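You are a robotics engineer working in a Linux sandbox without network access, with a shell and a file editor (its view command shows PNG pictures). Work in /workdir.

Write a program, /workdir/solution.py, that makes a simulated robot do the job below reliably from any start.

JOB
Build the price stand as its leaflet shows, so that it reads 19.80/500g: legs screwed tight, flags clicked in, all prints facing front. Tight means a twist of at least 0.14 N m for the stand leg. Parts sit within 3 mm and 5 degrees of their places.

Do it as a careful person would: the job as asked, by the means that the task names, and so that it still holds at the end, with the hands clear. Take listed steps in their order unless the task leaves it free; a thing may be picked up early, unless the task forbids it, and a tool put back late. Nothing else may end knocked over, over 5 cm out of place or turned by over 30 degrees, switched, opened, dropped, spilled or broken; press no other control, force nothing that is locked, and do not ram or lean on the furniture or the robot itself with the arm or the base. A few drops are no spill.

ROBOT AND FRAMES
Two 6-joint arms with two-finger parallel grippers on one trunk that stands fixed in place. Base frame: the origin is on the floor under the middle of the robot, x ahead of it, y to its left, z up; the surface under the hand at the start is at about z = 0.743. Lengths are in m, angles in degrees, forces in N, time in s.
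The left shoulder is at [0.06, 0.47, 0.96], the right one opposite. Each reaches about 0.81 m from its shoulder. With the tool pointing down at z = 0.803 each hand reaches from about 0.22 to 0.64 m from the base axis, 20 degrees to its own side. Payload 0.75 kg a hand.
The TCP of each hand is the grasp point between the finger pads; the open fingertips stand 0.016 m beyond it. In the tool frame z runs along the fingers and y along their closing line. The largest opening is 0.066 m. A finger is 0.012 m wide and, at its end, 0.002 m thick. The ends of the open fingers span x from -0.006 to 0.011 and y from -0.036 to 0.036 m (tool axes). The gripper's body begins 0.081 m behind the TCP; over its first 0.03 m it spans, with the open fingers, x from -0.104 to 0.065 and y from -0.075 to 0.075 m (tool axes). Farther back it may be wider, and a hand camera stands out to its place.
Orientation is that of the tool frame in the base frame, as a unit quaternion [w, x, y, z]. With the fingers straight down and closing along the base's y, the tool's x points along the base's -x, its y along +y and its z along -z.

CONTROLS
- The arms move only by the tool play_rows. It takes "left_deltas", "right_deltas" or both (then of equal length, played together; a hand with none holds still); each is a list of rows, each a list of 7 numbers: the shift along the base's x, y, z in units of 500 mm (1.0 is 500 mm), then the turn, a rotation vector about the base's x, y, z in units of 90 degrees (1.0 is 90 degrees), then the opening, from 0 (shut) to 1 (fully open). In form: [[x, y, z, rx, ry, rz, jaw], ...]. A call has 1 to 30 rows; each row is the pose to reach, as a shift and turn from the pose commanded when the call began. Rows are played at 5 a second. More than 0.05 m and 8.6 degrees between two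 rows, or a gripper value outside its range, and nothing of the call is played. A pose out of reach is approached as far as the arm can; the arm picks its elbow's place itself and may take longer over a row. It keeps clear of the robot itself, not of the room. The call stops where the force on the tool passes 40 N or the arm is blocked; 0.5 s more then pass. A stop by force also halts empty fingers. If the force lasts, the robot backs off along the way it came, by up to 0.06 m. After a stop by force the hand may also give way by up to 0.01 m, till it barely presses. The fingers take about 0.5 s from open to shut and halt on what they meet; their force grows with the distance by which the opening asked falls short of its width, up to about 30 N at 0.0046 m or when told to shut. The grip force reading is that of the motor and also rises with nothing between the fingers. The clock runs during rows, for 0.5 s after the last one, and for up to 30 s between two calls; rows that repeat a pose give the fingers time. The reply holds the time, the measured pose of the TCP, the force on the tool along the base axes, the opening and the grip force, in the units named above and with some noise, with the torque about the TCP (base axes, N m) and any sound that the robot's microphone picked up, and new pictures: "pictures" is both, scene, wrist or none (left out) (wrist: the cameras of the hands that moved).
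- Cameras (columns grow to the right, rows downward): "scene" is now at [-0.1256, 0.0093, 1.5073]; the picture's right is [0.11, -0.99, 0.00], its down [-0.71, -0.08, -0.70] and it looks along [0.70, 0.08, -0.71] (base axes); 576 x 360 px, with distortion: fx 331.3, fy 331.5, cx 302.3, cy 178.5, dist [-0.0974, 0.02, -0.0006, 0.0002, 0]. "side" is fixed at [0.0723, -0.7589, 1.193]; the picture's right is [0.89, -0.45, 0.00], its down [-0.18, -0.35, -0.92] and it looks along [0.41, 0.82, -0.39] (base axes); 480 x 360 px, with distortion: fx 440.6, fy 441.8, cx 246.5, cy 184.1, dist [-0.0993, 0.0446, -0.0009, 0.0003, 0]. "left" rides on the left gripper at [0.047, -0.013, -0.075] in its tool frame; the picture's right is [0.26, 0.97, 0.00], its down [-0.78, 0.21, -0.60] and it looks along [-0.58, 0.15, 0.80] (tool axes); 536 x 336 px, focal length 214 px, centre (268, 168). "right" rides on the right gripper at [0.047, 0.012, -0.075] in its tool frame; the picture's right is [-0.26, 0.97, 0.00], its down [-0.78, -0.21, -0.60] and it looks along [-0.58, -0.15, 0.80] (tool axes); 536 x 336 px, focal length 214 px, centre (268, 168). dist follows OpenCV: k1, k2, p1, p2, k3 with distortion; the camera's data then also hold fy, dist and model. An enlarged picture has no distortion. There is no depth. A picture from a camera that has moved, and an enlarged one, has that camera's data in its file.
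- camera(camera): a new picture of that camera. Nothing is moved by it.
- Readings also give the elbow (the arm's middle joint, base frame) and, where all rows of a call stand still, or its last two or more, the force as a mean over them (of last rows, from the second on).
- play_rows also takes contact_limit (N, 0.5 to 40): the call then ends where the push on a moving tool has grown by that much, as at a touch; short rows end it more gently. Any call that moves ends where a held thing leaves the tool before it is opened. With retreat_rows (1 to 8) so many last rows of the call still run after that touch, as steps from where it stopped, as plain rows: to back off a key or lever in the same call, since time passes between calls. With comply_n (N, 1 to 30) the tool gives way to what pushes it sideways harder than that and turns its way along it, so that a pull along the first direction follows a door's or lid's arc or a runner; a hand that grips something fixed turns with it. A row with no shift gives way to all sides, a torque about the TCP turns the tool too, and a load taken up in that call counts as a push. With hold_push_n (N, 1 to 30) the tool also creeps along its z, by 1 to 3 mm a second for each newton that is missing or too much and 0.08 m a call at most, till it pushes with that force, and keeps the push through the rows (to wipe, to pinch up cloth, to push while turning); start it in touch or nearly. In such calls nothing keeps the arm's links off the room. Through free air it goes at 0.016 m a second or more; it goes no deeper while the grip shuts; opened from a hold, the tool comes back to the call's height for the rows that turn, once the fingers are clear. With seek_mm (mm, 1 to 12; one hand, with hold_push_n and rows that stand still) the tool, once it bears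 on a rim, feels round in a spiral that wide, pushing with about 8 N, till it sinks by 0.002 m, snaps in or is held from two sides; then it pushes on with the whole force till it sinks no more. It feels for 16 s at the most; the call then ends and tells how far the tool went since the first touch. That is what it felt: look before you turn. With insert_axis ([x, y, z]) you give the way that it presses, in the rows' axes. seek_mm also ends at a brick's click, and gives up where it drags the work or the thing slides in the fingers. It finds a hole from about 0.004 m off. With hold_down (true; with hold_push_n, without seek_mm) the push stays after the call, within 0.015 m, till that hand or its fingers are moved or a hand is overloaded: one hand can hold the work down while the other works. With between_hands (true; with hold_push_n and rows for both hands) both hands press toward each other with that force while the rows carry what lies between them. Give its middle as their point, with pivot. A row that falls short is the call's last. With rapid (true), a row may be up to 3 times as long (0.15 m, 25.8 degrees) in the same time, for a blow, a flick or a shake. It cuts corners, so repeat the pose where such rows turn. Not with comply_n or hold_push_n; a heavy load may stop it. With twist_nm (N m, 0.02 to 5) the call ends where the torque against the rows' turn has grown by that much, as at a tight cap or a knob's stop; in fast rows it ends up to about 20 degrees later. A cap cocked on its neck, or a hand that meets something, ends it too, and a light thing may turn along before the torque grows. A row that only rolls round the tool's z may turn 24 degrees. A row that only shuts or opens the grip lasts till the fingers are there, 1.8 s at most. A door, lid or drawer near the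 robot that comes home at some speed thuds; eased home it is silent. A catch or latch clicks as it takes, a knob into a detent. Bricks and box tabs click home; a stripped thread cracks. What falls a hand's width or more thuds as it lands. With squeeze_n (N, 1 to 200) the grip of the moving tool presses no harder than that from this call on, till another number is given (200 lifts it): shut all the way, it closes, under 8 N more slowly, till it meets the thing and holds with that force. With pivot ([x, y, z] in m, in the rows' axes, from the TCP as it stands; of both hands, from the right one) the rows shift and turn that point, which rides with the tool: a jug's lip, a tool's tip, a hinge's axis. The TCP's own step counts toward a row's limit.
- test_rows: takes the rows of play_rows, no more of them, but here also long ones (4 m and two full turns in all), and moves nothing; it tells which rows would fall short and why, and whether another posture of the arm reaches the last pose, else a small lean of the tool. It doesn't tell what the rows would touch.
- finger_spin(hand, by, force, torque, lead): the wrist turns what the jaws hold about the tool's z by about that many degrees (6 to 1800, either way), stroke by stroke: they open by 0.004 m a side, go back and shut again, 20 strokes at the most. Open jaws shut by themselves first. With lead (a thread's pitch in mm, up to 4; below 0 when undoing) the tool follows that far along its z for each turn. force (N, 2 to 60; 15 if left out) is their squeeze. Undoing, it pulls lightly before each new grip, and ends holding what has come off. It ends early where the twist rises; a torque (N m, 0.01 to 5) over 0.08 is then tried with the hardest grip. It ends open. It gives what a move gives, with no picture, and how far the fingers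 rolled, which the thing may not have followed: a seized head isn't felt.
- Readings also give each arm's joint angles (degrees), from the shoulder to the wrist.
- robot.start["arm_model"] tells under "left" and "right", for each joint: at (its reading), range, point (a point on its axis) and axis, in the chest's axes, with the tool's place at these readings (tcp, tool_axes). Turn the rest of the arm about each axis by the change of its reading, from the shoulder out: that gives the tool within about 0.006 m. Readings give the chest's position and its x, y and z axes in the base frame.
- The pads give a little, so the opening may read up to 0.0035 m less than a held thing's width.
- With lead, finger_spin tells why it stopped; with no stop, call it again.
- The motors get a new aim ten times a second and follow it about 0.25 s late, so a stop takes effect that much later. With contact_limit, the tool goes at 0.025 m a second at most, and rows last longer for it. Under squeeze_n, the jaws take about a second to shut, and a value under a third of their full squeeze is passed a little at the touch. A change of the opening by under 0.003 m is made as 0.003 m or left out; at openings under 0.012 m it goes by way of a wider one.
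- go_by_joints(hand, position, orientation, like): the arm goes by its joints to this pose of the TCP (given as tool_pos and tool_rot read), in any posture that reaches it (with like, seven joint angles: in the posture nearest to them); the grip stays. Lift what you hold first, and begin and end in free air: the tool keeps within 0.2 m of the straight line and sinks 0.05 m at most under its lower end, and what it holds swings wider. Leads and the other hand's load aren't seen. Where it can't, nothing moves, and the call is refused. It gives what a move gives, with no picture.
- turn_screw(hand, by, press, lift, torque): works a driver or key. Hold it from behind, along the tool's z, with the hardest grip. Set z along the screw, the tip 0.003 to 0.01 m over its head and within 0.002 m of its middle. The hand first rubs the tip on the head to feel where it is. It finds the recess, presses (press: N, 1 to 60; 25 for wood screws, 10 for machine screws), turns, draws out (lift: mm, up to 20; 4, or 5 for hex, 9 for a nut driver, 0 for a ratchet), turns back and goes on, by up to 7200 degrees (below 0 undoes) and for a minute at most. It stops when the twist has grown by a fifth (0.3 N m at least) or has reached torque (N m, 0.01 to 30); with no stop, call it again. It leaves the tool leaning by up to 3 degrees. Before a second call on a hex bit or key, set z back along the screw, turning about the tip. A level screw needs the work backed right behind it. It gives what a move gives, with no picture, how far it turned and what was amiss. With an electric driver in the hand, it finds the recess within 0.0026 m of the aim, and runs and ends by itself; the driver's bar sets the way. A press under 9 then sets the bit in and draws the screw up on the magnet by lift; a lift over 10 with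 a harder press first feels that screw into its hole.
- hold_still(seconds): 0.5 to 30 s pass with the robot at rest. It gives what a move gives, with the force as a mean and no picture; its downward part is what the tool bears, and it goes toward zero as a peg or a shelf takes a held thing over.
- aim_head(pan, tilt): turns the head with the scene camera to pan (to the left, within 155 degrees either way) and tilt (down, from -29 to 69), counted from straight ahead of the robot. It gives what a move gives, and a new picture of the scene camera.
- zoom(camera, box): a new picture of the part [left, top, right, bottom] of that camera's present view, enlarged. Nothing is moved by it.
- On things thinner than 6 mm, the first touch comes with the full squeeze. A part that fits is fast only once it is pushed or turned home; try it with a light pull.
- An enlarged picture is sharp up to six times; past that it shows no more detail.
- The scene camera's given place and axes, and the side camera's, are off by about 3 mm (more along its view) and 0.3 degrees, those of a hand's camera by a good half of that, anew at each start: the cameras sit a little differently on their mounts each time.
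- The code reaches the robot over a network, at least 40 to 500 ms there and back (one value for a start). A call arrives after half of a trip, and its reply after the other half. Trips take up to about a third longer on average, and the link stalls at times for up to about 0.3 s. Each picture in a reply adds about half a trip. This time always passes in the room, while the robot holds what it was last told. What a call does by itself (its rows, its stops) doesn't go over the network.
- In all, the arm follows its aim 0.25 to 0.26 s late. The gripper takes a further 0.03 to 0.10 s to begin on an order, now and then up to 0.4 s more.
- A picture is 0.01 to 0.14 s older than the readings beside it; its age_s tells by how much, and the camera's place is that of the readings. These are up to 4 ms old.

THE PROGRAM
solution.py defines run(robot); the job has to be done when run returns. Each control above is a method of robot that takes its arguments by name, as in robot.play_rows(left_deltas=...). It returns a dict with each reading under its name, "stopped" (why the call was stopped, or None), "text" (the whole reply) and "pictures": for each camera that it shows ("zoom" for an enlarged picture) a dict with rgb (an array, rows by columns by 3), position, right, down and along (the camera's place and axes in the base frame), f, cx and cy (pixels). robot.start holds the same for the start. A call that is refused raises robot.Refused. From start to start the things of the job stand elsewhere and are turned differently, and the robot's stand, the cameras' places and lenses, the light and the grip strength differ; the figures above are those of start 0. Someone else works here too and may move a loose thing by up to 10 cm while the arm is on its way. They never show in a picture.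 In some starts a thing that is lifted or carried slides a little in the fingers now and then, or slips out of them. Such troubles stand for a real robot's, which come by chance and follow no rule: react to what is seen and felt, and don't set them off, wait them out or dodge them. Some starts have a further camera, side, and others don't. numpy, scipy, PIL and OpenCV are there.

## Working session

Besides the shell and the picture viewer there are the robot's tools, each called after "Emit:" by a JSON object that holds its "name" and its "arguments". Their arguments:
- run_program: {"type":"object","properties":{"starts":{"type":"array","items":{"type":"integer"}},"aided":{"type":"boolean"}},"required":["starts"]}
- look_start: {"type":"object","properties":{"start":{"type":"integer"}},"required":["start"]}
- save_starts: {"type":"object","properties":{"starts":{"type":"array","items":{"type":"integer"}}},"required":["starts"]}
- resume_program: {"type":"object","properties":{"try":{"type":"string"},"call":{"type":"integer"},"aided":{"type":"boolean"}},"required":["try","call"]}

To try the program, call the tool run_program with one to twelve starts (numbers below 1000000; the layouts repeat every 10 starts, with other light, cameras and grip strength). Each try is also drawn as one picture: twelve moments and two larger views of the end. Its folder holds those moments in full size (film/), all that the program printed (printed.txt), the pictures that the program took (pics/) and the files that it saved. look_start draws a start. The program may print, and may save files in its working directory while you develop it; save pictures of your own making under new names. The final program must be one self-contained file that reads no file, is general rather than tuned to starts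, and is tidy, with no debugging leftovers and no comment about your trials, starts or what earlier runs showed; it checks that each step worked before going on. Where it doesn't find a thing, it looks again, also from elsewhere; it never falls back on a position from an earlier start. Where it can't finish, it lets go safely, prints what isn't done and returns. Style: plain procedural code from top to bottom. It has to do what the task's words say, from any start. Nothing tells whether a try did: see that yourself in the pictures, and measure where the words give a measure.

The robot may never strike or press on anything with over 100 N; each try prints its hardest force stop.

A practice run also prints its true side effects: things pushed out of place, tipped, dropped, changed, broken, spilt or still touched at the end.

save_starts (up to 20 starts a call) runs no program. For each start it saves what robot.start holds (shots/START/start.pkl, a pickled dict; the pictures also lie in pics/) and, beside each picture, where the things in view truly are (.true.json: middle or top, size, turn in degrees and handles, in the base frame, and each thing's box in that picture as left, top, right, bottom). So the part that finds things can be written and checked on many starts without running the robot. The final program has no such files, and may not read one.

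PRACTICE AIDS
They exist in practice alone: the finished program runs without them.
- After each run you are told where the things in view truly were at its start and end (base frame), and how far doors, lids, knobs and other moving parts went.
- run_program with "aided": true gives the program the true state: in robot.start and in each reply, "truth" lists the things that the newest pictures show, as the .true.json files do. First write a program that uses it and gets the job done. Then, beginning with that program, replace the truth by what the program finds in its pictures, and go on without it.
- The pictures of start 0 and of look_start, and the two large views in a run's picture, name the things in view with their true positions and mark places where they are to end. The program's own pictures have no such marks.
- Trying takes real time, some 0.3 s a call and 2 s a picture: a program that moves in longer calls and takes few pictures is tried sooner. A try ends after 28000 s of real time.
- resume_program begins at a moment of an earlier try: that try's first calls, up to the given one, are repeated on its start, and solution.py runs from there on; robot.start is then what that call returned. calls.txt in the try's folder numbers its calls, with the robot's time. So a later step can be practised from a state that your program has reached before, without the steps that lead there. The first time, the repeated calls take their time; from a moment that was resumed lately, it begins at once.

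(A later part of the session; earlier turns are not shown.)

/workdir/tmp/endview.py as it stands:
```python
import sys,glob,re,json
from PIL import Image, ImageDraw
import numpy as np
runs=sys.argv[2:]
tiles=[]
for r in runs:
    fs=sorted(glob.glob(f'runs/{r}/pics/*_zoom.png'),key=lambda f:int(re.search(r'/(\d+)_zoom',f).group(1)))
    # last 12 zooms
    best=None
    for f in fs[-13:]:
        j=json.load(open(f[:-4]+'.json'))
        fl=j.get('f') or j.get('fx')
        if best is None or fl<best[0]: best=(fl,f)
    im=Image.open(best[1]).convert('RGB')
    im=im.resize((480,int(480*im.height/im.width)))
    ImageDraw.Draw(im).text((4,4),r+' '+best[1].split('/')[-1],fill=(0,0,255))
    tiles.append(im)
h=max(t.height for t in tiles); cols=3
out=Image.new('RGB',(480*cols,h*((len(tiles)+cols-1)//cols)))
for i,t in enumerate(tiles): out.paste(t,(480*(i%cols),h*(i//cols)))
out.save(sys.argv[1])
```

Emit:
{"name": "run_program", "arguments": {"starts": [295,296,297,299,300,301,302,303]}}

```text
start 295: the program ran to its end; ended at 1665 s after 1136 calls; force stops 0; side effects: none; picture: runs/067_start295/film.png
truly, at the start (base frame, m): tile rail middle [0.535, -0.11, 0.768], turned -90.0 degrees; yuan tile middle [0.504, -0.387, 0.771], turned -22.0 degrees; number one tile middle [0.578, 0.021, 0.779], turned 71.0 degrees; number nine tile middle [0.4, -0.419, 0.76], turned 14.0 degrees; point tile middle [0.571, -0.335, 0.78], turned -90.0 degrees; number eight tile middle [0.434, 0.053, 0.779], turned -72.0 degrees; number zero tile middle [0.431, -0.256, 0.779], turned 119.0 degrees; weight tile middle [0.455, 0.115, 0.78], turned -90.0 degrees; red name card middle [0.595, -0.11, 0.814], turned -90.0 degrees; stand leg middle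 [0.353, 0.032, 0.762], turned 161.0 degrees; stand leg middle [0.355, -0.265, 0.782], turned -90.0 degrees; orange star flag middle [0.33, -0.05, 0.832], turned -90.0 degrees; green round flag middle [0.33, -0.17, 0.831], turned -90.0 degrees; number three tile middle [0.397, 0.115, 0.78], turned -90.0 degrees; stand foot middle [0.43, -0.11, 0.763], turned -90.0 degrees; parts board middle [0.455, -0.11, 0.756], turned -90.0 degrees
truly, at the end (base frame, m): tile rail middle [0.425, -0.114, 0.83], turned -87.0 degrees; yuan tile middle [0.411, -0.012, 0.861], turned -87.0 degrees; number one tile middle [0.413, -0.046, 0.861], turned -87.0 degrees; number nine tile middle [0.414, -0.08, 0.861], turned -87.0 degrees; point tile middle [0.416, -0.107, 0.861], turned -87.0 degrees; number eight tile middle [0.417, -0.134, 0.861], turned -87.0 degrees; number zero tile middle [0.419, -0.168, 0.861], turned -88.0 degrees; weight tile middle [0.421, -0.208, 0.861], turned -87.0 degrees; red name card middle [0.436, -0.113, 0.895], turned -87.0 degrees; stand leg middle [0.421, -0.033, 0.795], turned -147.0 degrees; stand leg middle [0.428, -0.193, 0.795], turned 119.0 degrees; orange star flag middle [0.419, 0.022, 0.913], turned -87.0 degrees; green round flag middle [0.431, -0.249, 0.911], turned -87.0 degrees; clear divider middle [0.39, -0.46, 0.79], turned 0.0 degrees; number five tile middle [0.339, -0.335, 0.78], turned -90.0 degrees; clear divider middle [0.39, -0.498, 0.79], turned 0.0 degrees
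The price stand is built.

start 296: the program ran to its end; ended at 1459 s after 965 calls; force stops 0; side effects: none; picture: runs/067_start296/film.png
truly, at the start (base frame, m): tile rail middle [0.535, -0.01, 0.768], turned -90.0 degrees; yuan tile middle [0.311, -0.184, 0.779], turned 46.0 degrees; number one tile middle [0.604, 0.117, 0.779], turned -179.0 degrees; number nine tile middle [0.328, -0.117, 0.779], turned -4.0 degrees; point tile middle [0.571, -0.235, 0.78], turned -90.0 degrees; number eight tile middle [0.298, 0.256, 0.771], turned 52.0 degrees; number zero tile middle [0.631, -0.329, 0.745], turned 5.0 degrees; weight tile middle [0.455, 0.215, 0.78], turned -90.0 degrees; red name card middle [0.595, -0.01, 0.814], turned -90.0 degrees; stand leg middle [0.366, 0.143, 0.762], turned -135.0 degrees; stand leg middle [0.355, -0.165, 0.782], turned -90.0 degrees; orange star flag middle [0.33, 0.05, 0.832], turned -90.0 degrees; green round flag middle [0.33, -0.07, 0.831], turned -90.0 degrees; number three tile middle [0.397, 0.215, 0.78], turned -90.0 degrees; stand foot middle [0.43, -0.01, 0.763], turned -90.0 degrees; parts board middle [0.455, -0.01, 0.756], turned -90.0 degrees
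truly, at the end (base frame, m): tile rail middle [0.431, -0.011, 0.83], turned -90.0 degrees; yuan tile middle [0.422, 0.091, 0.861], turned -90.0 degrees; number one tile middle [0.422, 0.057, 0.861], turned -90.0 degrees; number nine tile middle [0.422, 0.023, 0.861], turned -90.0 degrees; point tile middle [0.421, -0.004, 0.861], turned -90.0 degrees; number eight tile middle [0.422, -0.031, 0.861], turned -90.0 degrees; number zero tile middle [0.422, -0.065, 0.861], turned -90.0 degrees; weight tile middle [0.422, -0.106, 0.861], turned -90.0 degrees; red name card middle [0.442, -0.011, 0.895], turned -90.0 degrees; stand leg middle [0.431, 0.069, 0.795], turned 35.0 degrees; stand leg middle [0.43, -0.091, 0.795], turned 174.0 degrees; orange star flag middle [0.431, 0.125, 0.913], turned -91.0 degrees; green round flag middle [0.431, -0.147, 0.911], turned -90.0 degrees; clear divider middle [0.39, -0.436, 0.79], turned 0.0 degrees; clear divider middle [0.39, -0.398, 0.79], turned 0.0 degrees; clear divider middle [0.39, -0.474, 0.79], turned 0.0 degrees
The price stand is built.

start 297: the program ran to its end; ended at 1244 s after 877 calls; force stops 0; side effects: none; picture: runs/067_start297/film.png
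truly, at the start (base frame, m): tile rail middle [0.561, -0.051, 0.769], turned -91.0 degrees; yuan tile middle [0.475, -0.328, 0.771], turned 34.0 degrees; number one tile middle [0.612, 0.135, 0.78], turned 32.0 degrees; number nine tile middle [0.348, -0.069, 0.779], turned 88.0 degrees; point tile middle [0.621, -0.265, 0.781], turned -90.0 degrees; number eight tile middle [0.5, 0.132, 0.779], turned -10.0 degrees; number zero tile middle [0.588, -0.337, 0.771], turned 17.0 degrees; weight tile middle [0.505, 0.185, 0.78], turned -90.0 degrees; red name card middle [0.645, -0.04, 0.815], turned -90.0 degrees; stand leg middle [0.393, 0.122, 0.762], turned 94.0 degrees; stand leg middle [0.405, -0.195, 0.783], turned -90.0 degrees; orange star flag middle [0.38, 0.02, 0.833], turned -90.0 degrees; green round flag middle [0.38, -0.1, 0.831], turned -90.0 degrees; number three tile middle [0.447, 0.185, 0.78], turned -90.0 degrees; number five tile middle [0.389, -0.265, 0.78], turned -90.0 degrees; stand foot middle [0.48, -0.04, 0.763], turned -90.0 degrees
truly, at the end (base frame, m): tile rail middle [0.478, -0.037, 0.83], turned -89.0 degrees; yuan tile middle [0.466, 0.065, 0.861], turned -89.0 degrees; number one tile middle [0.467, 0.031, 0.861], turned -89.0 degrees; number nine tile middle [0.468, -0.003, 0.861], turned -89.0 degrees; point tile middle [0.469, -0.03, 0.861], turned -90.0 degrees; number eight tile middle [0.469, -0.057, 0.861], turned -89.0 degrees; number zero tile middle [0.47, -0.091, 0.861], turned -89.0 degrees; weight tile middle [0.471, -0.132, 0.861], turned -89.0 degrees; red name card middle [0.489, -0.037, 0.895], turned -89.0 degrees; stand leg middle [0.476, 0.043, 0.795], turned 120.0 degrees; stand leg middle [0.48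, -0.116, 0.795], turned -180.0 degrees; orange star flag middle [0.475, 0.099, 0.913], turned -89.0 degrees; green round flag middle [0.481, -0.173, 0.911], turned -88.0 degrees; clear divider middle [0.44, -0.448, 0.79], turned 0.0 degrees; clear divider middle [0.44, -0.41, 0.79], turned 0.0 degrees; clear divider middle [0.44, -0.486, 0.79], turned 0.0 degrees
The price stand is built.

start 299: the program ran to its end; ended at 1460 s after 984 calls; force stops 0; side effects: none; picture: runs/067_start299/film.png
truly, at the start (base frame, m): tile rail middle [0.535, 0.09, 0.768], turned -90.0 degrees; yuan tile middle [0.307, -0.115, 0.779], turned 69.0 degrees; number one tile middle [0.455, 0.262, 0.779], turned 42.0 degrees; number nine tile middle [0.298, -0.036, 0.779], turned 128.0 degrees; point tile middle [0.571, -0.135, 0.78], turned -90.0 degrees; number eight tile middle [0.535, 0.269, 0.779], turned 121.0 degrees; number zero tile middle [0.302, -0.159, 0.779], turned -99.0 degrees; weight tile middle [0.455, 0.315, 0.78], turned -90.0 degrees; red name card middle [0.595, 0.09, 0.814], turned -90.0 degrees; stand leg middle [0.354, 0.252, 0.762], turned -87.0 degrees; stand leg middle [0.378, -0.076, 0.764], turned 22.0 degrees; orange star flag middle [0.33, 0.15, 0.832], turned -90.0 degrees; green round flag middle [0.33, 0.03, 0.831], turned -90.0 degrees; number three tile middle [0.397, 0.315, 0.78], turned -90.0 degrees; number five tile middle [0.339, -0.135, 0.78], turned -90.0 degrees; number seven tile middle [0.571, 0.315, 0.78], turned -90.0 degrees
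truly, at the end (base frame, m): tile rail middle [0.428, 0.091, 0.83], turned -91.0 degrees; yuan tile middle [0.421, 0.193, 0.861], turned -91.0 degrees; number one tile middle [0.421, 0.159, 0.861], turned -91.0 degrees; number nine tile middle [0.42, 0.125, 0.861], turned -91.0 degrees; point tile middle [0.419, 0.098, 0.861], turned -91.0 degrees; number eight tile middle [0.419, 0.071, 0.861], turned -91.0 degrees; number zero tile middle [0.419, 0.037, 0.861], turned -91.0 degrees; weight tile middle [0.418, -0.004, 0.861], turned -91.0 degrees; red name card middle [0.44, 0.091, 0.895], turned -91.0 degrees; stand leg middle [0.43, 0.172, 0.795], turned 133.0 degrees; stand leg middle [0.427, 0.012, 0.795], turned -123.0 degrees; orange star flag middle [0.431, 0.227, 0.913], turned -91.0 degrees; green round flag middle [0.426, -0.045, 0.911], turned -91.0 degrees; purple price tag middle [0.335, -0.45, 0.768], turned -90.0 degrees; clear divider middle [0.39, -0.374, 0.79], turned 0.0 degrees; clear divider middle [0.39, -0.336, 0.79], turned 0.0 degrees
The price stand is built.

start 300: the program ran to its end; ended at 1769 s after 940 calls; force stops 0; side effects: none; picture: runs/067_start300/film.png
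truly, at the start (base frame, m): tile rail middle [0.535, -0.01, 0.768], turned -90.0 degrees; yuan tile middle [0.656, -0.183, 0.748], turned -71.0 degrees; number one tile middle [0.309, -0.016, 0.779], turned 176.0 degrees; number nine tile middle [0.382, -0.298, 0.771], turned -136.0 degrees; point tile middle [0.571, -0.235, 0.78], turned -90.0 degrees; number eight tile middle [0.599, 0.136, 0.779], turned -174.0 degrees; number zero tile middle [0.625, -0.064, 0.771], turned -108.0 degrees; weight tile middle [0.455, 0.215, 0.78], turned -90.0 degrees; red name card middle [0.595, -0.01, 0.814], turned -90.0 degrees; stand leg middle [0.354, 0.127, 0.762], turned -173.0 degrees; stand leg middle [0.355, -0.165, 0.782], turned -90.0 degrees; orange star flag middle [0.33, 0.05, 0.832], turned -90.0 degrees; green round flag middle [0.33, -0.07, 0.831], turned -90.0 degrees; number three tile middle [0.397, 0.215, 0.78], turned -90.0 degrees; clear divider middle [0.39, -0.36, 0.79], turned 0.0 degrees; number five tile middle [0.339, -0.235, 0.78], turned -90.0 degrees
truly, at the end (base frame, m): tile rail middle [0.429, -0.009, 0.83], turned -89.0 degrees; yuan tile middle [0.418, 0.092, 0.861], turned -89.0 degrees; number one tile middle [0.419, 0.058, 0.861], turned -89.0 degrees; number nine tile middle [0.419, 0.024, 0.861], turned -89.0 degrees; point tile middle [0.419, -0.003, 0.861], turned -89.0 degrees; number eight tile middle [0.42, -0.029, 0.861], turned -89.0 degrees; number zero tile middle [0.421, -0.063, 0.861], turned -89.0 degrees; weight tile middle [0.421, -0.105, 0.861], turned -89.0 degrees; red name card middle [0.44, -0.009, 0.895], turned -89.0 degrees; stand leg middle [0.428, 0.071, 0.795], turned 150.0 degrees; stand leg middle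 [0.43, -0.089, 0.795], turned -28.0 degrees; orange star flag middle [0.427, 0.127, 0.913], turned -89.0 degrees; green round flag middle [0.431, -0.145, 0.911], turned -89.0 degrees; clear divider middle [0.39, -0.436, 0.79], turned 0.0 degrees; clear divider middle [0.39, -0.398, 0.79], turned 0.0 degrees; clear divider middle [0.39, -0.474, 0.79], turned 0.0 degrees
The price stand is built.

start 301: the program ran to its end; ended at 1476 s after 922 calls; force stops 0; side effects: none; picture: runs/067_start301/film.png
truly, at the start (base frame, m): tile rail middle [0.535, -0.01, 0.768], turned -90.0 degrees; yuan tile middle [0.414, -0.189, 0.779], turned 123.0 degrees; number one tile middle [0.659, 0.212, 0.748], turned -84.0 degrees; number nine tile middle [0.527, -0.188, 0.779], turned -118.0 degrees; point tile middle [0.571, -0.235, 0.78], turned -90.0 degrees; number eight tile middle [0.471, 0.266, 0.771], turned -22.0 degrees; number zero tile middle [0.308, -0.139, 0.779], turned -67.0 degrees; weight tile middle [0.455, 0.215, 0.78], turned -90.0 degrees; red name card middle [0.595, -0.01, 0.814], turned -90.0 degrees; stand leg middle [0.359, 0.123, 0.762], turned -84.0 degrees; stand leg middle [0.369, -0.157, 0.762], turned -70.0 degrees; orange star flag middle [0.33, 0.05, 0.832], turned -90.0 degrees; green round flag middle [0.33, -0.07, 0.831], turned -90.0 degrees; number three tile middle [0.397, 0.215, 0.78], turned -90.0 degrees; number five tile middle [0.339, -0.235, 0.78], turned -90.0 degrees; stand foot middle [0.43, -0.01, 0.763], turned -90.0 degrees
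truly, at the end (base frame, m): tile rail middle [0.429, -0.011, 0.83], turned -90.0 degrees; yuan tile middle [0.421, 0.092, 0.861], turned -90.0 degrees; number one tile middle [0.421, 0.057, 0.861], turned -90.0 degrees; number nine tile middle [0.42, 0.023, 0.861], turned -90.0 degrees; point tile middle [0.42, -0.004, 0.861], turned -90.0 degrees; number eight tile middle [0.42, -0.031, 0.861], turned -90.0 degrees; number zero tile middle [0.42, -0.064, 0.861], turned -90.0 degrees; weight tile middle [0.419, -0.105, 0.861], turned -90.0 degrees; red name card middle [0.44, -0.011, 0.895], turned -90.0 degrees; stand leg middle [0.431, 0.07, 0.795], turned 42.0 degrees; stand leg middle [0.429, -0.09, 0.795], turned -95.0 degrees; orange star flag middle [0.43, 0.125, 0.913], turned -91.0 degrees; green round flag middle [0.428, -0.147, 0.911], turned -91.0 degrees; clear divider middle [0.39, -0.436, 0.79], turned 0.0 degrees; clear divider middle [0.39, -0.398, 0.79], turned 0.0 degrees; clear divider middle [0.39, -0.474, 0.79], turned 0.0 degrees
The price stand is built.

start 302: the program ran to its end; ended at 1453 s after 870 calls; force stops 0; side effects: none; picture: runs/067_start302/film.png
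truly, at the start (base frame, m): tile rail middle [0.535, 0.04, 0.768], turned -90.0 degrees; yuan tile middle [0.403, -0.245, 0.771], turned 63.0 degrees; number one tile middle [0.583, 0.203, 0.779], turned -119.0 degrees; number nine tile middle [0.417, -0.125, 0.779], turned -20.0 degrees; point tile middle [0.571, -0.185, 0.78], turned -90.0 degrees; number eight tile middle [0.279, -0.034, 0.768], turned 90.0 degrees; number zero tile middle [0.473, -0.24, 0.771], turned -164.0 degrees; weight tile middle [0.455, 0.265, 0.78], turned -90.0 degrees; red name card middle [0.595, 0.04, 0.814], turned -90.0 degrees; stand leg middle [0.329, 0.177, 0.762], turned -153.0 degrees; stand leg middle [0.344, -0.127, 0.762], turned -84.0 degrees; orange star flag middle [0.33, 0.1, 0.832], turned -90.0 degrees; green round flag middle [0.33, -0.02, 0.831], turned -90.0 degrees; number five tile middle [0.339, -0.185, 0.78], turned -90.0 degrees; number three tile middle [0.397, 0.265, 0.78], turned -90.0 degrees; clear divider middle [0.39, -0.31, 0.79], turned 0.0 degrees
truly, at the end (base frame, m): tile rail middle [0.43, 0.038, 0.83], turned -91.0 degrees; yuan tile middle [0.422, 0.14, 0.861], turned -91.0 degrees; number one tile middle [0.421, 0.107, 0.861], turned -91.0 degrees; number nine tile middle [0.421, 0.073, 0.861], turned -91.0 degrees; point tile middle [0.421, 0.046, 0.861], turned -91.0 degrees; number eight tile middle [0.42, 0.019, 0.861], turned -91.0 degrees; number zero tile middle [0.42, -0.015, 0.861], turned -91.0 degrees; weight tile middle [0.42, -0.057, 0.861], turned -91.0 degrees; red name card middle [0.441, 0.039, 0.895], turned -91.0 degrees; stand leg middle [0.431, 0.119, 0.795], turned 38.0 degrees; stand leg middle [0.429, -0.041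, 0.795], turned -67.0 degrees; orange star flag middle [0.431, 0.174, 0.913], turned -91.0 degrees; green round flag middle [0.428, -0.098, 0.911], turned -91.0 degrees; clear divider middle [0.39, -0.424, 0.79], turned 0.0 degrees; clear divider middle [0.39, -0.386, 0.79], turned 0.0 degrees; purple price tag middle [0.335, -0.5, 0.768], turned -90.0 degrees
The price stand is built.

start 303: the program ran to its end; ended at 1455 s after 1005 calls; force stops 0; side effects: none; picture: runs/067_start303/film.png
truly, at the start (base frame, m): tile rail middle [0.535, -0.01, 0.768], turned -90.0 degrees; yuan tile middle [0.529, -0.32, 0.764], turned 161.0 degrees; number one tile middle [0.36, 0.278, 0.771], turned -127.0 degrees; number nine tile middle [0.303, -0.171, 0.779], turned 91.0 degrees; point tile middle [0.571, -0.235, 0.78], turned -90.0 degrees; number eight tile middle [0.251, 0.133, 0.745], turned 91.0 degrees; number zero tile middle [0.657, -0.208, 0.748], turned -79.0 degrees; weight tile middle [0.455, 0.215, 0.78], turned -90.0 degrees; red name card middle [0.595, -0.01, 0.814], turned -90.0 degrees; stand leg middle [0.355, 0.145, 0.782], turned -90.0 degrees; stand leg middle [0.355, -0.165, 0.782], turned -90.0 degrees; orange star flag middle [0.33, 0.05, 0.832], turned -90.0 degrees; green round flag middle [0.33, -0.07, 0.831], turned -90.0 degrees; number five tile middle [0.339, -0.235, 0.78], turned -90.0 degrees; clear divider middle [0.39, -0.36, 0.79], turned 0.0 degrees; clear divider middle [0.39, -0.398, 0.79], turned 0.0 degrees
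truly, at the end (base frame, m): tile rail middle [0.43, -0.011, 0.83], turned -91.0 degrees; yuan tile middle [0.422, 0.091, 0.861], turned -91.0 degrees; number one tile middle [0.422, 0.057, 0.861], turned -91.0 degrees; number nine tile middle [0.422, 0.024, 0.861], turned -91.0 degrees; point tile middle [0.422, -0.004, 0.861], turned -91.0 degrees; number eight tile middle [0.421, -0.03, 0.861], turned -91.0 degrees; number zero tile middle [0.421, -0.064, 0.861], turned -91.0 degrees; weight tile middle [0.42, -0.106, 0.861], turned -90.0 degrees; red name card middle [0.441, -0.011, 0.895], turned -91.0 degrees; stand leg middle [0.431, 0.07, 0.795], turned 171.0 degrees; stand leg middle [0.43, -0.09, 0.795], turned 90.0 degrees; orange star flag middle [0.432, 0.125, 0.913], turned -91.0 degrees; green round flag middle [0.429, -0.147, 0.911], turned -91.0 degrees; clear divider middle [0.39, -0.436, 0.79], turned 0.0 degrees; clear divider middle [0.39, -0.398, 0.79], turned 0.0 degrees; clear divider middle [0.39, -0.474, 0.79], turned 0.0 degrees
The price stand is built.
```

```bash
cd /workdir; python3 tmp/endview.py tmp/end.png $(ls runs | grep ^067); df -h /workdir | tail -1
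```

```text
/dev/vda        252G   41G   41G  51% /
```

View /workdir/tmp/end.png

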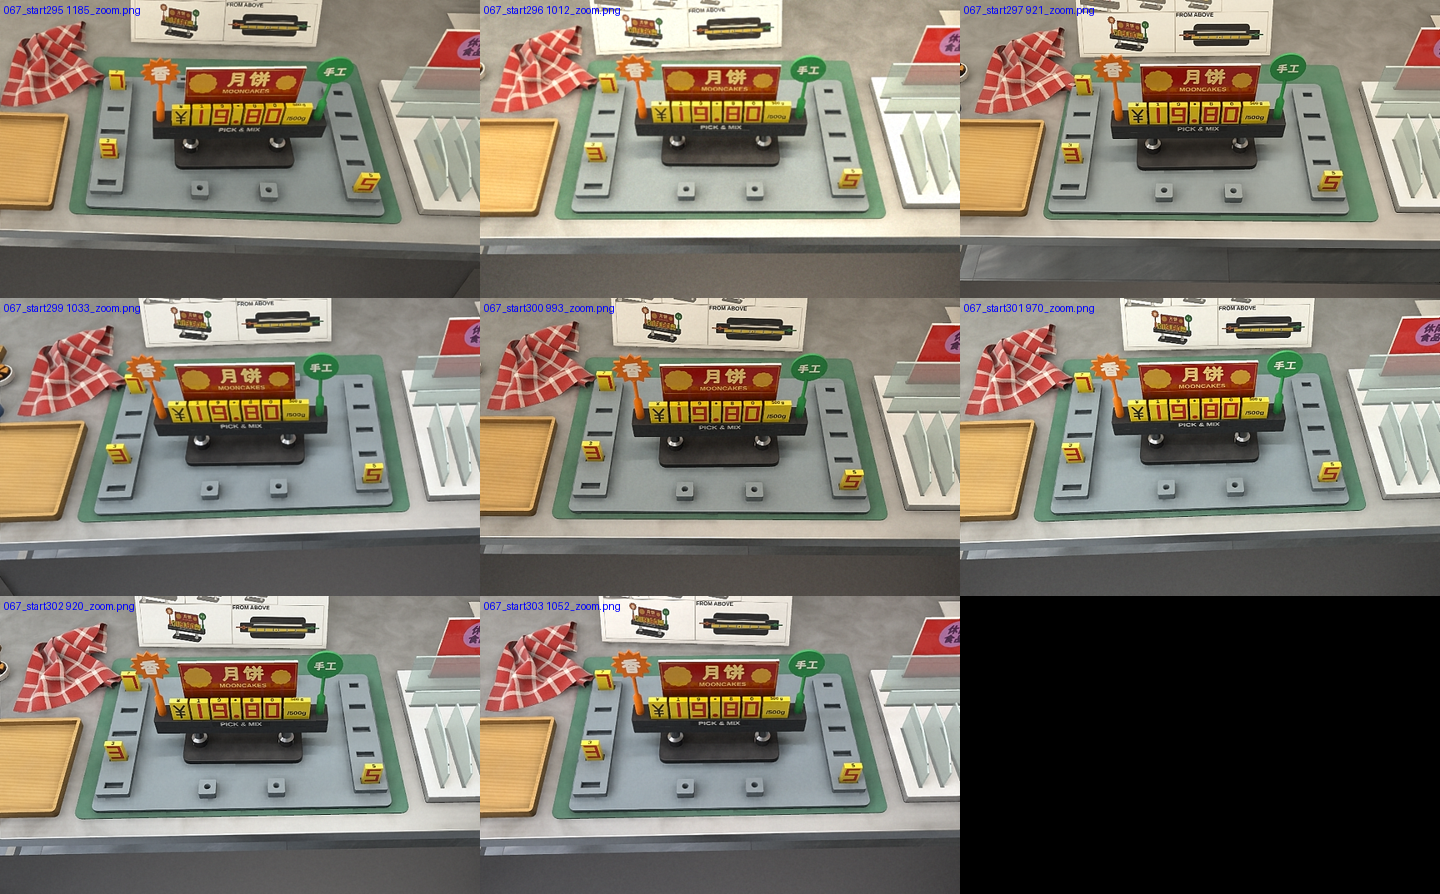

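Emit:
{"name": "run_program", "arguments": {"starts": [304,305,306,307,308,309,311,313]}}

```text
start 304: the program ran to its end; ended at 1561 s after 1019 calls; force stops 0; side effects: none; picture: runs/068_start304/film.png
truly, at the start (base frame, m): tile rail middle [0.535, 0.09, 0.768], turned -90.0 degrees; yuan tile middle [0.446, -0.072, 0.779], turned 141.0 degrees; number one tile middle [0.486, 0.245, 0.779], turned 69.0 degrees; number nine tile middle [0.603, -0.225, 0.761], turned -165.0 degrees; point tile middle [0.571, -0.135, 0.78], turned -90.0 degrees; number eight tile middle [0.371, 0.37, 0.771], turned -50.0 degrees; number zero tile middle [0.376, -0.051, 0.779], turned -173.0 degrees; weight tile middle [0.455, 0.315, 0.78], turned -90.0 degrees; red name card middle [0.595, 0.09, 0.814], turned -90.0 degrees; stand leg middle [0.355, 0.245, 0.782], turned -90.0 degrees; stand leg middle [0.373, -0.084, 0.763], turned -20.0 degrees; orange star flag middle [0.33, 0.15, 0.832], turned -90.0 degrees; green round flag middle [0.33, 0.03, 0.831], turned -90.0 degrees; number three tile middle [0.397, 0.315, 0.78], turned -90.0 degrees; number five tile middle [0.339, -0.135, 0.78], turned -90.0 degrees; number seven tile middle [0.571, 0.315, 0.78], turned -90.0 degrees
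truly, at the end (base frame, m): tile rail middle [0.43, 0.089, 0.83], turned -91.0 degrees; yuan tile middle [0.422, 0.191, 0.861], turned -91.0 degrees; number one tile middle [0.422, 0.157, 0.861], turned -91.0 degrees; number nine tile middle [0.422, 0.124, 0.861], turned -91.0 degrees; point tile middle [0.421, 0.097, 0.861], turned -91.0 degrees; number eight tile middle [0.421, 0.069, 0.861], turned -91.0 degrees; number zero tile middle [0.42, 0.035, 0.861], turned -91.0 degrees; weight tile middle [0.42, -0.005, 0.861], turned -91.0 degrees; red name card middle [0.441, 0.09, 0.895], turned -91.0 degrees; stand leg middle [0.431, 0.17, 0.795], turned -38.0 degrees; stand leg middle [0.429, 0.01, 0.795], turned -68.0 degrees; orange star flag middle [0.432, 0.225, 0.913], turned -91.0 degrees; green round flag middle [0.429, -0.047, 0.911], turned -90.0 degrees; purple price tag middle [0.335, -0.45, 0.768], turned -90.0 degrees; clear divider middle [0.39, -0.374, 0.79], turned 0.0 degrees; clear divider middle [0.39, -0.336, 0.79], turned 0.0 degrees
The price stand is built.

start 305: the program ran to its end; ended at 1358 s after 968 calls; force stops 0; side effects: none; picture: runs/068_start305/film.png
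truly, at the start (base frame, m): tile rail middle [0.535, -0.11, 0.768], turned -90.0 degrees; yuan tile middle [0.504, -0.387, 0.771], turned -22.0 degrees; number one tile middle [0.578, 0.021, 0.779], turned 71.0 degrees; number nine tile middle [0.4, -0.419, 0.76], turned 14.0 degrees; point tile middle [0.571, -0.335, 0.78], turned -90.0 degrees; number eight tile middle [0.434, 0.053, 0.779], turned -72.0 degrees; number zero tile middle [0.431, -0.256, 0.779], turned 119.0 degrees; weight tile middle [0.455, 0.115, 0.78], turned -90.0 degrees; red name card middle [0.595, -0.11, 0.814], turned -90.0 degrees; stand leg middle [0.353, 0.032, 0.762], turned 161.0 degrees; stand leg middle [0.355, -0.265, 0.782], turned -90.0 degrees; orange star flag middle [0.33, -0.05, 0.832], turned -90.0 degrees; green round flag middle [0.33, -0.17, 0.831], turned -90.0 degrees; number three tile middle [0.397, 0.115, 0.78], turned -90.0 degrees; stand foot middle [0.43, -0.11, 0.763], turned -90.0 degrees; parts board middle [0.455, -0.11, 0.756], turned -90.0 degrees
truly, at the end (base frame, m): tile rail middle [0.428, -0.11, 0.83], turned -89.0 degrees; yuan tile middle [0.418, -0.008, 0.861], turned -89.0 degrees; number one tile middle [0.418, -0.042, 0.861], turned -89.0 degrees; number nine tile middle [0.419, -0.076, 0.861], turned -89.0 degrees; point tile middle [0.419, -0.103, 0.861], turned -89.0 degrees; number eight tile middle [0.42, -0.129, 0.861], turned -89.0 degrees; number zero tile middle [0.42, -0.164, 0.861], turned -89.0 degrees; weight tile middle [0.421, -0.204, 0.861], turned -89.0 degrees; red name card middle [0.44, -0.109, 0.895], turned -89.0 degrees; stand leg middle [0.428, -0.03, 0.795], turned -61.0 degrees; stand leg middle [0.429,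 -0.19, 0.795], turned 20.0 degrees; orange star flag middle [0.426, 0.026, 0.913], turned -89.0 degrees; green round flag middle [0.431, -0.246, 0.911], turned -89.0 degrees; clear divider middle [0.39, -0.46, 0.79], turned 0.0 degrees; number five tile middle [0.339, -0.334, 0.78], turned -90.0 degrees; clear divider middle [0.39, -0.498, 0.79], turned 0.0 degrees
The price stand is built.

start 306: the program ran to its end; ended at 1400 s after 938 calls; force stops 0; side effects: none; picture: runs/068_start306/film.png
truly, at the start (base frame, m): tile rail middle [0.535, -0.01, 0.768], turned -90.0 degrees; yuan tile middle [0.311, -0.184, 0.779], turned 46.0 degrees; number one tile middle [0.604, 0.117, 0.779], turned -179.0 degrees; number nine tile middle [0.328, -0.117, 0.779], turned -4.0 degrees; point tile middle [0.571, -0.235, 0.78], turned -90.0 degrees; number eight tile middle [0.298, 0.256, 0.771], turned 52.0 degrees; number zero tile middle [0.63, -0.329, 0.745], turned 5.0 degrees; weight tile middle [0.455, 0.215, 0.78], turned -90.0 degrees; red name card middle [0.595, -0.01, 0.814], turned -90.0 degrees; stand leg middle [0.366, 0.143, 0.762], turned -135.0 degrees; stand leg middle [0.355, -0.165, 0.782], turned -90.0 degrees; orange star flag middle [0.33, 0.05, 0.832], turned -90.0 degrees; green round flag middle [0.33, -0.07, 0.831], turned -90.0 degrees; number three tile middle [0.397, 0.215, 0.78], turned -90.0 degrees; stand foot middle [0.43, -0.01, 0.763], turned -90.0 degrees; parts board middle [0.455, -0.01, 0.756], turned -90.0 degrees
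truly, at the end (base frame, m): tile rail middle [0.43, -0.011, 0.83], turned -91.0 degrees; yuan tile middle [0.422, 0.091, 0.861], turned -90.0 degrees; number one tile middle [0.421, 0.058, 0.861], turned -91.0 degrees; number nine tile middle [0.421, 0.024, 0.861], turned -90.0 degrees; point tile middle [0.421, -0.004, 0.861], turned -91.0 degrees; number eight tile middle [0.421, -0.03, 0.861], turned -91.0 degrees; number zero tile middle [0.42, -0.064, 0.861], turned -91.0 degrees; weight tile middle [0.42, -0.106, 0.861], turned -90.0 degrees; red name card middle [0.441, -0.011, 0.895], turned -91.0 degrees; stand leg middle [0.431, 0.069, 0.795], turned 49.0 degrees; stand leg middle [0.429, -0.091, 0.795], turned 176.0 degrees; orange star flag middle [0.431, 0.125, 0.913], turned -91.0 degrees; green round flag middle [0.428, -0.147, 0.911], turned -91.0 degrees; clear divider middle [0.39, -0.436, 0.79], turned 0.0 degrees; clear divider middle [0.39, -0.398, 0.79], turned 0.0 degrees; clear divider middle [0.39, -0.474, 0.79], turned 0.0 degrees
The price stand is built.

start 307: the program ran to its end; ended at 1268 s after 850 calls; force stops 0; side effects: none; picture: runs/068_start307/film.png
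truly, at the start (base frame, m): tile rail middle [0.561, -0.051, 0.769], turned -91.0 degrees; yuan tile middle [0.475, -0.328, 0.771], turned 34.0 degrees; number one tile middle [0.612, 0.135, 0.78], turned 32.0 degrees; number nine tile middle [0.348, -0.069, 0.779], turned 88.0 degrees; point tile middle [0.621, -0.265, 0.781], turned -90.0 degrees; number eight tile middle [0.5, 0.132, 0.779], turned -10.0 degrees; number zero tile middle [0.588, -0.336, 0.771], turned 17.0 degrees; weight tile middle [0.505, 0.185, 0.78], turned -90.0 degrees; red name card middle [0.645, -0.04, 0.815], turned -90.0 degrees; stand leg middle [0.393, 0.122, 0.762], turned 94.0 degrees; stand leg middle [0.405, -0.195, 0.783], turned -90.0 degrees; orange star flag middle [0.38, 0.02, 0.833], turned -90.0 degrees; green round flag middle [0.38, -0.1, 0.831], turned -90.0 degrees; number three tile middle [0.447, 0.185, 0.78], turned -90.0 degrees; stand foot middle [0.48, -0.04, 0.763], turned -90.0 degrees; parts board middle [0.505, -0.04, 0.756], turned -90.0 degrees
truly, at the end (base frame, m): tile rail middle [0.476, -0.039, 0.83], turned -90.0 degrees; yuan tile middle [0.467, 0.063, 0.861], turned -90.0 degrees; number one tile middle [0.467, 0.029, 0.861], turned -90.0 degrees; number nine tile middle [0.467, -0.005, 0.861], turned -90.0 degrees; point tile middle [0.467, -0.031, 0.861], turned -91.0 degrees; number eight tile middle [0.466, -0.059, 0.861], turned -91.0 degrees; number zero tile middle [0.466, -0.092, 0.861], turned -91.0 degrees; weight tile middle [0.466, -0.133, 0.861], turned -90.0 degrees; red name card middle [0.487, -0.039, 0.895], turned -91.0 degrees; stand leg middle [0.476, 0.041, 0.795], turned 131.0 degrees; stand leg middle [0.476, -0.119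, 0.795], turned 93.0 degrees; orange star flag middle [0.477, 0.097, 0.913], turned -91.0 degrees; green round flag middle [0.475, -0.175, 0.911], turned -90.0 degrees; clear divider middle [0.44, -0.41, 0.79], turned 0.0 degrees; clear divider middle [0.44, -0.448, 0.79], turned 0.0 degrees; clear divider middle [0.44, -0.486, 0.79], turned 0.0 degrees
The price stand is built.

start 308: the program ran to its end; ended at 1813 s after 1170 calls; force stops 0; side effects: none; picture: runs/068_start308/film.png
truly, at the start (base frame, m): tile rail middle [0.582, 0.061, 0.768], turned 91.0 degrees; yuan tile middle [0.491, -0.185, 0.771], turned 48.0 degrees; number one tile middle [0.607, 0.268, 0.779], turned 5.0 degrees; number nine tile middle [0.417, 0.006, 0.779], turned 101.0 degrees; point tile middle [0.621, -0.135, 0.78], turned -90.0 degrees; number eight tile middle [0.348, 0.299, 0.779], turned 85.0 degrees; number zero tile middle [0.566, -0.208, 0.757], turned -120.0 degrees; weight tile middle [0.505, 0.315, 0.78], turned -90.0 degrees; red name card middle [0.645, 0.09, 0.814], turned -90.0 degrees; stand leg middle [0.404, 0.262, 0.762], turned -72.0 degrees; stand leg middle [0.405, -0.065, 0.782], turned -90.0 degrees; orange star flag middle [0.38, 0.15, 0.832], turned -90.0 degrees; green round flag middle [0.38, 0.03, 0.831], turned -90.0 degrees; stand foot middle [0.48, 0.09, 0.763], turned -90.0 degrees; number three tile middle [0.447, 0.315, 0.78], turned -90.0 degrees; number five tile middle [0.389, -0.135, 0.78], turned -90.0 degrees
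truly, at the end (base frame, m): tile rail middle [0.479, 0.092, 0.83], turned -92.0 degrees; yuan tile middle [0.473, 0.194, 0.861], turned -92.0 degrees; number one tile middle [0.472, 0.16, 0.861], turned -92.0 degrees; number nine tile middle [0.471, 0.126, 0.861], turned -92.0 degrees; point tile middle [0.47, 0.099, 0.861], turned -92.0 degrees; number eight tile middle [0.469, 0.072, 0.861], turned -92.0 degrees; number zero tile middle [0.468, 0.039, 0.861], turned -92.0 degrees; weight tile middle [0.467, -0.003, 0.861], turned -92.0 degrees; red name card middle [0.49, 0.092, 0.895], turned -92.0 degrees; stand leg middle [0.481, 0.172, 0.795], turned 143.0 degrees; stand leg middle [0.476, 0.012, 0.795], turned -129.0 degrees; orange star flag middle [0.482, 0.228, 0.913], turned -92.0 degrees; green round flag middle [0.475, -0.044, 0.911], turned -91.0 degrees; purple price tag middle [0.385, -0.45, 0.768], turned -90.0 degrees; clear divider middle [0.44, -0.374, 0.79], turned 0.0 degrees; clear divider middle [0.44, -0.336, 0.79], turned 0.0 degrees
The price stand is built.

start 309: the program ran to its end; ended at 1321 s after 999 calls; force stops 0; side effects: none; picture: runs/068_start309/film.png
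truly, at the start (base frame, m): tile rail middle [0.535, 0.09, 0.768], turned -90.0 degrees; yuan tile middle [0.307, -0.115, 0.779], turned 69.0 degrees; number one tile middle [0.455, 0.262, 0.779], turned 42.0 degrees; number nine tile middle [0.298, -0.036, 0.779], turned 128.0 degrees; point tile middle [0.571, -0.135, 0.78], turned -90.0 degrees; number eight tile middle [0.535, 0.269, 0.779], turned 121.0 degrees; number zero tile middle [0.302, -0.159, 0.779], turned -99.0 degrees; weight tile middle [0.455, 0.315, 0.78], turned -90.0 degrees; red name card middle [0.595, 0.09, 0.814], turned -90.0 degrees; stand leg middle [0.354, 0.252, 0.762], turned -87.0 degrees; stand leg middle [0.378, -0.076, 0.764], turned 22.0 degrees; orange star flag middle [0.33, 0.15, 0.832], turned -90.0 degrees; green round flag middle [0.33, 0.03, 0.831], turned -90.0 degrees; number five tile middle [0.339, -0.135, 0.78], turned -90.0 degrees; clear divider middle [0.39, -0.26, 0.79], turned 0.0 degrees; clear divider middle [0.39, -0.298, 0.79], turned 0.0 degrees
truly, at the end (base frame, m): tile rail middle [0.428, 0.09, 0.83], turned -92.0 degrees; yuan tile middle [0.422, 0.192, 0.861], turned -91.0 degrees; number one tile middle [0.421, 0.158, 0.861], turned -92.0 degrees; number nine tile middle [0.42, 0.125, 0.861], turned -92.0 degrees; point tile middle [0.419, 0.097, 0.861], turned -92.0 degrees; number eight tile middle [0.418, 0.071, 0.861], turned -91.0 degrees; number zero tile middle [0.418, 0.037, 0.861], turned -92.0 degrees; weight tile middle [0.417, -0.004, 0.861], turned -92.0 degrees; red name card middle [0.439, 0.089, 0.895], turned -92.0 degrees; stand leg middle [0.43, 0.171, 0.795], turned 143.0 degrees; stand leg middle [0.426, 0.011, 0.795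], turned -107.0 degrees; orange star flag middle [0.432, 0.226, 0.913], turned -92.0 degrees; green round flag middle [0.424, -0.046, 0.911], turned -91.0 degrees; purple price tag middle [0.335, -0.45, 0.768], turned -90.0 degrees; clear divider middle [0.39, -0.374, 0.79], turned 0.0 degrees; clear divider middle [0.39, -0.336, 0.79], turned 0.0 degrees
The price stand is built.

start 311: the program ran to its end; ended at 1347 s after 940 calls; force stops 0; side effects: none; picture: runs/068_start311/film.png
truly, at the start (base frame, m): tile rail middle [0.535, -0.01, 0.768], turned -90.0 degrees; yuan tile middle [0.414, -0.189, 0.779], turned 123.0 degrees; number one tile middle [0.659, 0.212, 0.748], turned -84.0 degrees; number nine tile middle [0.527, -0.188, 0.779], turned -118.0 degrees; point tile middle [0.571, -0.235, 0.78], turned -90.0 degrees; number eight tile middle [0.471, 0.266, 0.771], turned -22.0 degrees; number zero tile middle [0.308, -0.139, 0.779], turned -67.0 degrees; weight tile middle [0.455, 0.215, 0.78], turned -90.0 degrees; red name card middle [0.595, -0.01, 0.814], turned -90.0 degrees; stand leg middle [0.359, 0.123, 0.762], turned -84.0 degrees; stand leg middle [0.369, -0.157, 0.762], turned -70.0 degrees; orange star flag middle [0.33, 0.05, 0.832], turned -90.0 degrees; green round flag middle [0.33, -0.07, 0.831], turned -90.0 degrees; clear divider middle [0.39, -0.36, 0.79], turned 0.0 degrees; clear divider middle [0.39, -0.398, 0.79], turned 0.0 degrees; clear divider middle [0.39, -0.436, 0.79], turned 0.0 degrees
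truly, at the end (base frame, m): tile rail middle [0.431, -0.011, 0.83], turned -90.0 degrees; yuan tile middle [0.422, 0.091, 0.861], turned -90.0 degrees; number one tile middle [0.422, 0.057, 0.861], turned -90.0 degrees; number nine tile middle [0.422, 0.024, 0.861], turned -90.0 degrees; point tile middle [0.421, -0.003, 0.861], turned -90.0 degrees; number eight tile middle [0.422, -0.03, 0.861], turned -90.0 degrees; number zero tile middle [0.422, -0.064, 0.861], turned -91.0 degrees; weight tile middle [0.421, -0.105, 0.861], turned -90.0 degrees; red name card middle [0.441, -0.01, 0.895], turned -90.0 degrees; stand leg middle [0.431, 0.07, 0.795], turned 46.0 degrees; stand leg middle [0.431, -0.09, 0.795], turned -81.0 degrees; orange star flag middle [0.431, 0.125, 0.913], turned -90.0 degrees; green round flag middle [0.43, -0.147, 0.911], turned -91.0 degrees; clear divider middle [0.39, -0.436, 0.79], turned 0.0 degrees; clear divider middle [0.39, -0.398, 0.79], turned 0.0 degrees; clear divider middle [0.39, -0.474, 0.79], turned 0.0 degrees
The price stand is built.

start 313: the program ran to its end; ended at 1553 s after 994 calls; force stops 0; side effects: none; picture: runs/068_start313/film.png
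truly, at the start (base frame, m): tile rail middle [0.535, -0.01, 0.768], turned -90.0 degrees; yuan tile middle [0.529, -0.32, 0.764], turned 161.0 degrees; number one tile middle [0.36, 0.278, 0.771], turned -127.0 degrees; number nine tile middle [0.303, -0.171, 0.779], turned 91.0 degrees; point tile middle [0.571, -0.235, 0.78], turned -90.0 degrees; number eight tile middle [0.251, 0.133, 0.745], turned 91.0 degrees; number zero tile middle [0.657, -0.208, 0.748], turned -79.0 degrees; weight tile middle [0.455, 0.215, 0.78], turned -90.0 degrees; red name card middle [0.595, -0.01, 0.814], turned -90.0 degrees; stand leg middle [0.355, 0.145, 0.782], turned -90.0 degrees; stand leg middle [0.355, -0.165, 0.782], turned -90.0 degrees; orange star flag middle [0.33, 0.05, 0.832], turned -90.0 degrees; green round flag middle [0.33, -0.07, 0.831], turned -90.0 degrees; number five tile middle [0.339, -0.235, 0.78], turned -90.0 degrees; number three tile middle [0.397, 0.215, 0.78], turned -90.0 degrees; clear divider middle [0.39, -0.36, 0.79], turned 0.0 degrees
truly, at the end (base frame, m): tile rail middle [0.429, -0.011, 0.83], turned -91.0 degrees; yuan tile middle [0.422, 0.091, 0.861], turned -91.0 degrees; number one tile middle [0.421, 0.057, 0.861], turned -91.0 degrees; number nine tile middle [0.421, 0.023, 0.861], turned -91.0 degrees; point tile middle [0.42, -0.004, 0.861], turned -91.0 degrees; number eight tile middle [0.42, -0.032, 0.861], turned -91.0 degrees; number zero tile middle [0.419, -0.065, 0.861], turned -91.0 degrees; weight tile middle [0.418, -0.106, 0.861], turned -91.0 degrees; red name card middle [0.44, -0.011, 0.895], turned -91.0 degrees; stand leg middle [0.431, 0.069, 0.795], turned -27.0 degrees; stand leg middle [0.428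, -0.091, 0.795], turned 96.0 degrees; orange star flag middle [0.431, 0.125, 0.913], turned -91.0 degrees; green round flag middle [0.426, -0.147, 0.911], turned -91.0 degrees; clear divider middle [0.39, -0.436, 0.79], turned 0.0 degrees; clear divider middle [0.39, -0.398, 0.79], turned 0.0 degrees; clear divider middle [0.39, -0.474, 0.79], turned 0.0 degrees
The price stand is built.
```

```bash
cd /workdir; python3 tmp/endview.py tmp/end.png $(ls runs | grep ^068); ls runs/068_start304; head -5 runs/068_start304/calls.txt; cat runs/068_start304/printed.txt
```

```text
calls.txt
film
film.png
pics
printed.txt
solution.py
1 0.8 s go_by_joints
2 2.2 s play_rows
3 2.5 s zoom
4 5.7 s play_rows
5 6.7 s go_by_joints
The price stand is built.
```

View /workdir/tmp/end.png

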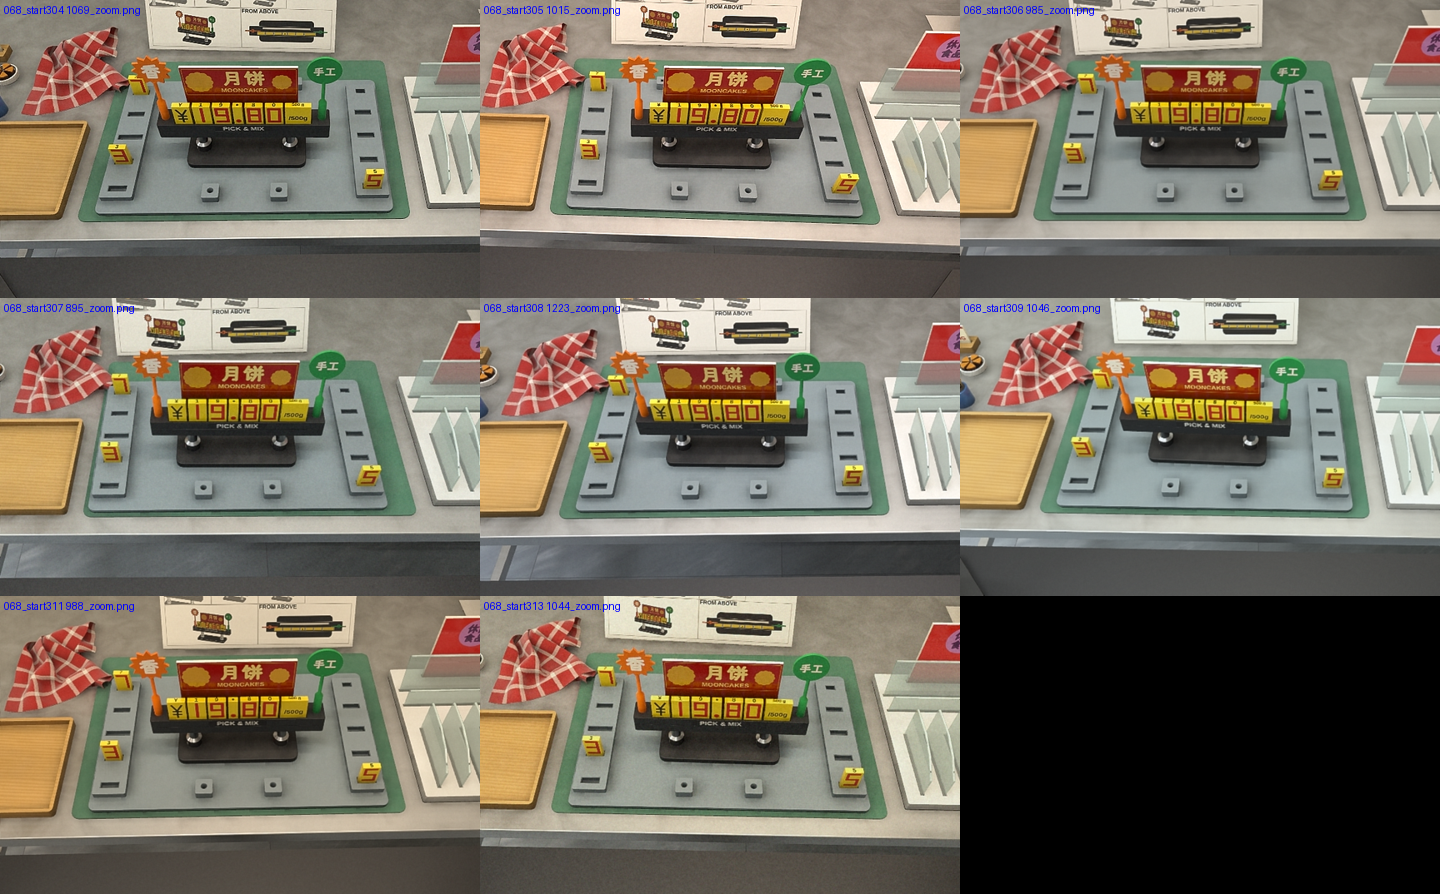

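```bash
cd /workdir; python3 - <<'E'
import glob,re
for d in sorted(glob.glob('runs/06[78]_*')):
    L=[l.split() for l in open(d+'/calls.txt') if l[0].isdigit()]
    out=[];i=0
    while i<len(L):
        j=i
        while j<len(L) and L[j][3]=='zoom': j+=1
        if j>i:
            dt=float(L[min(j,len(L)-1)][1])-float(L[i-1][1])
            gaps=[float(L[k][1])-float(L[k-1][1]) for k in range(i+1,j)]
            if gaps and max(gaps)>2.0: out.append('%d-%d(%.0fs)'%(i+1,j,dt))
            i=j
        else: i+=1
    print(d[5:],len(L),' '.join(out))
E
cmp solution.py runs/068_start304/solution.py && cmp solution.py runs/067_start295/solution.py && echo same; grep -n -i "print(\|trial\|debug\|todo\|start [0-9]\|run [0-9]\|earlier\|truth" solution.py; grep -c "" solution.py; grep -n "^\s*#" solution.py | grep -v -- "-----" | cut -c1-130
```

```text
067_start295 1136 10-34(51s)
067_start296 965 10-35(51s)
067_start297 877 10-34(50s)
067_start299 984 10-41(53s) 43-51(12s) 54-62(12s) 65-73(16s) 76-84(14s) 87-90(10s)
067_start300 940 10-36(62s)
067_start301 922 11-40(57s)
067_start302 870 10-34(54s)
067_start303 1005 10-39(51s)
068_start304 1019 10-35(51s)
068_start305 968 10-36(46s)
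068_start306 938 10-35(44s)
068_start307 850 10-39(53s)
068_start308 1170 10-34(48s)
068_start309 999 10-35(39s)
068_start311 940 10-37(47s)
068_start313 994 10-40(59s)
same
1860:def draw_print(tile, height):
1887:PRINTS = {(tile, height): draw_print(tile, height) for tile in TILES for _, height in FACES}
2948:    print("Not done: " + ", ".join(left) if left else "The price stand is built.")
2948
82:# An edge sample is a row of point, tangent and the normals of the two faces that meet there.
83:# A box is (x0, x1, y0, y1, z0, z1). A lathe is (x, y, [(radius, z), ...]) from the bottom up.
251:# The rest of the workplace: table, leaflets, the tray side, and the bin with its walls and sign.
258:# The robot's own deck with the margin that the arms keep from it, in the base frame.
349:# The boxes round a hand that the other one keeps out of when it takes a part from it.
374:# One Kalman filter holds all uncertain poses as a tree: the robot's base, the errors of its
375:# joints and cameras, and each part, which hangs on the board, on another part or on a hand.
383:# How far each kind of part can shift and rock about its lower end where it sits in a holder.
1130:# The servos are soft and have friction, so each command leads its posture by the expected
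1131:# sag and drag, and a move ends with the command where the joints do not creep.
1837:# Each tile gathers evidence for every print and for each of the four ways round that it can be.
1845:# The large digits are strokes between the corners of a seven-segment figure.
1986:# Points for a hand's camera to look at, each with the directions to look from.
2450:# The twist that is read includes the wrist's own friction, so it has to lie well over the
2451:# 0.14 N m asked for. A leg is run down by its shaft; its wide flange lets the fingers twist harder.
2638:# Each item has the part it goes on, its pose there, and how deep it sinks below the rim.
```

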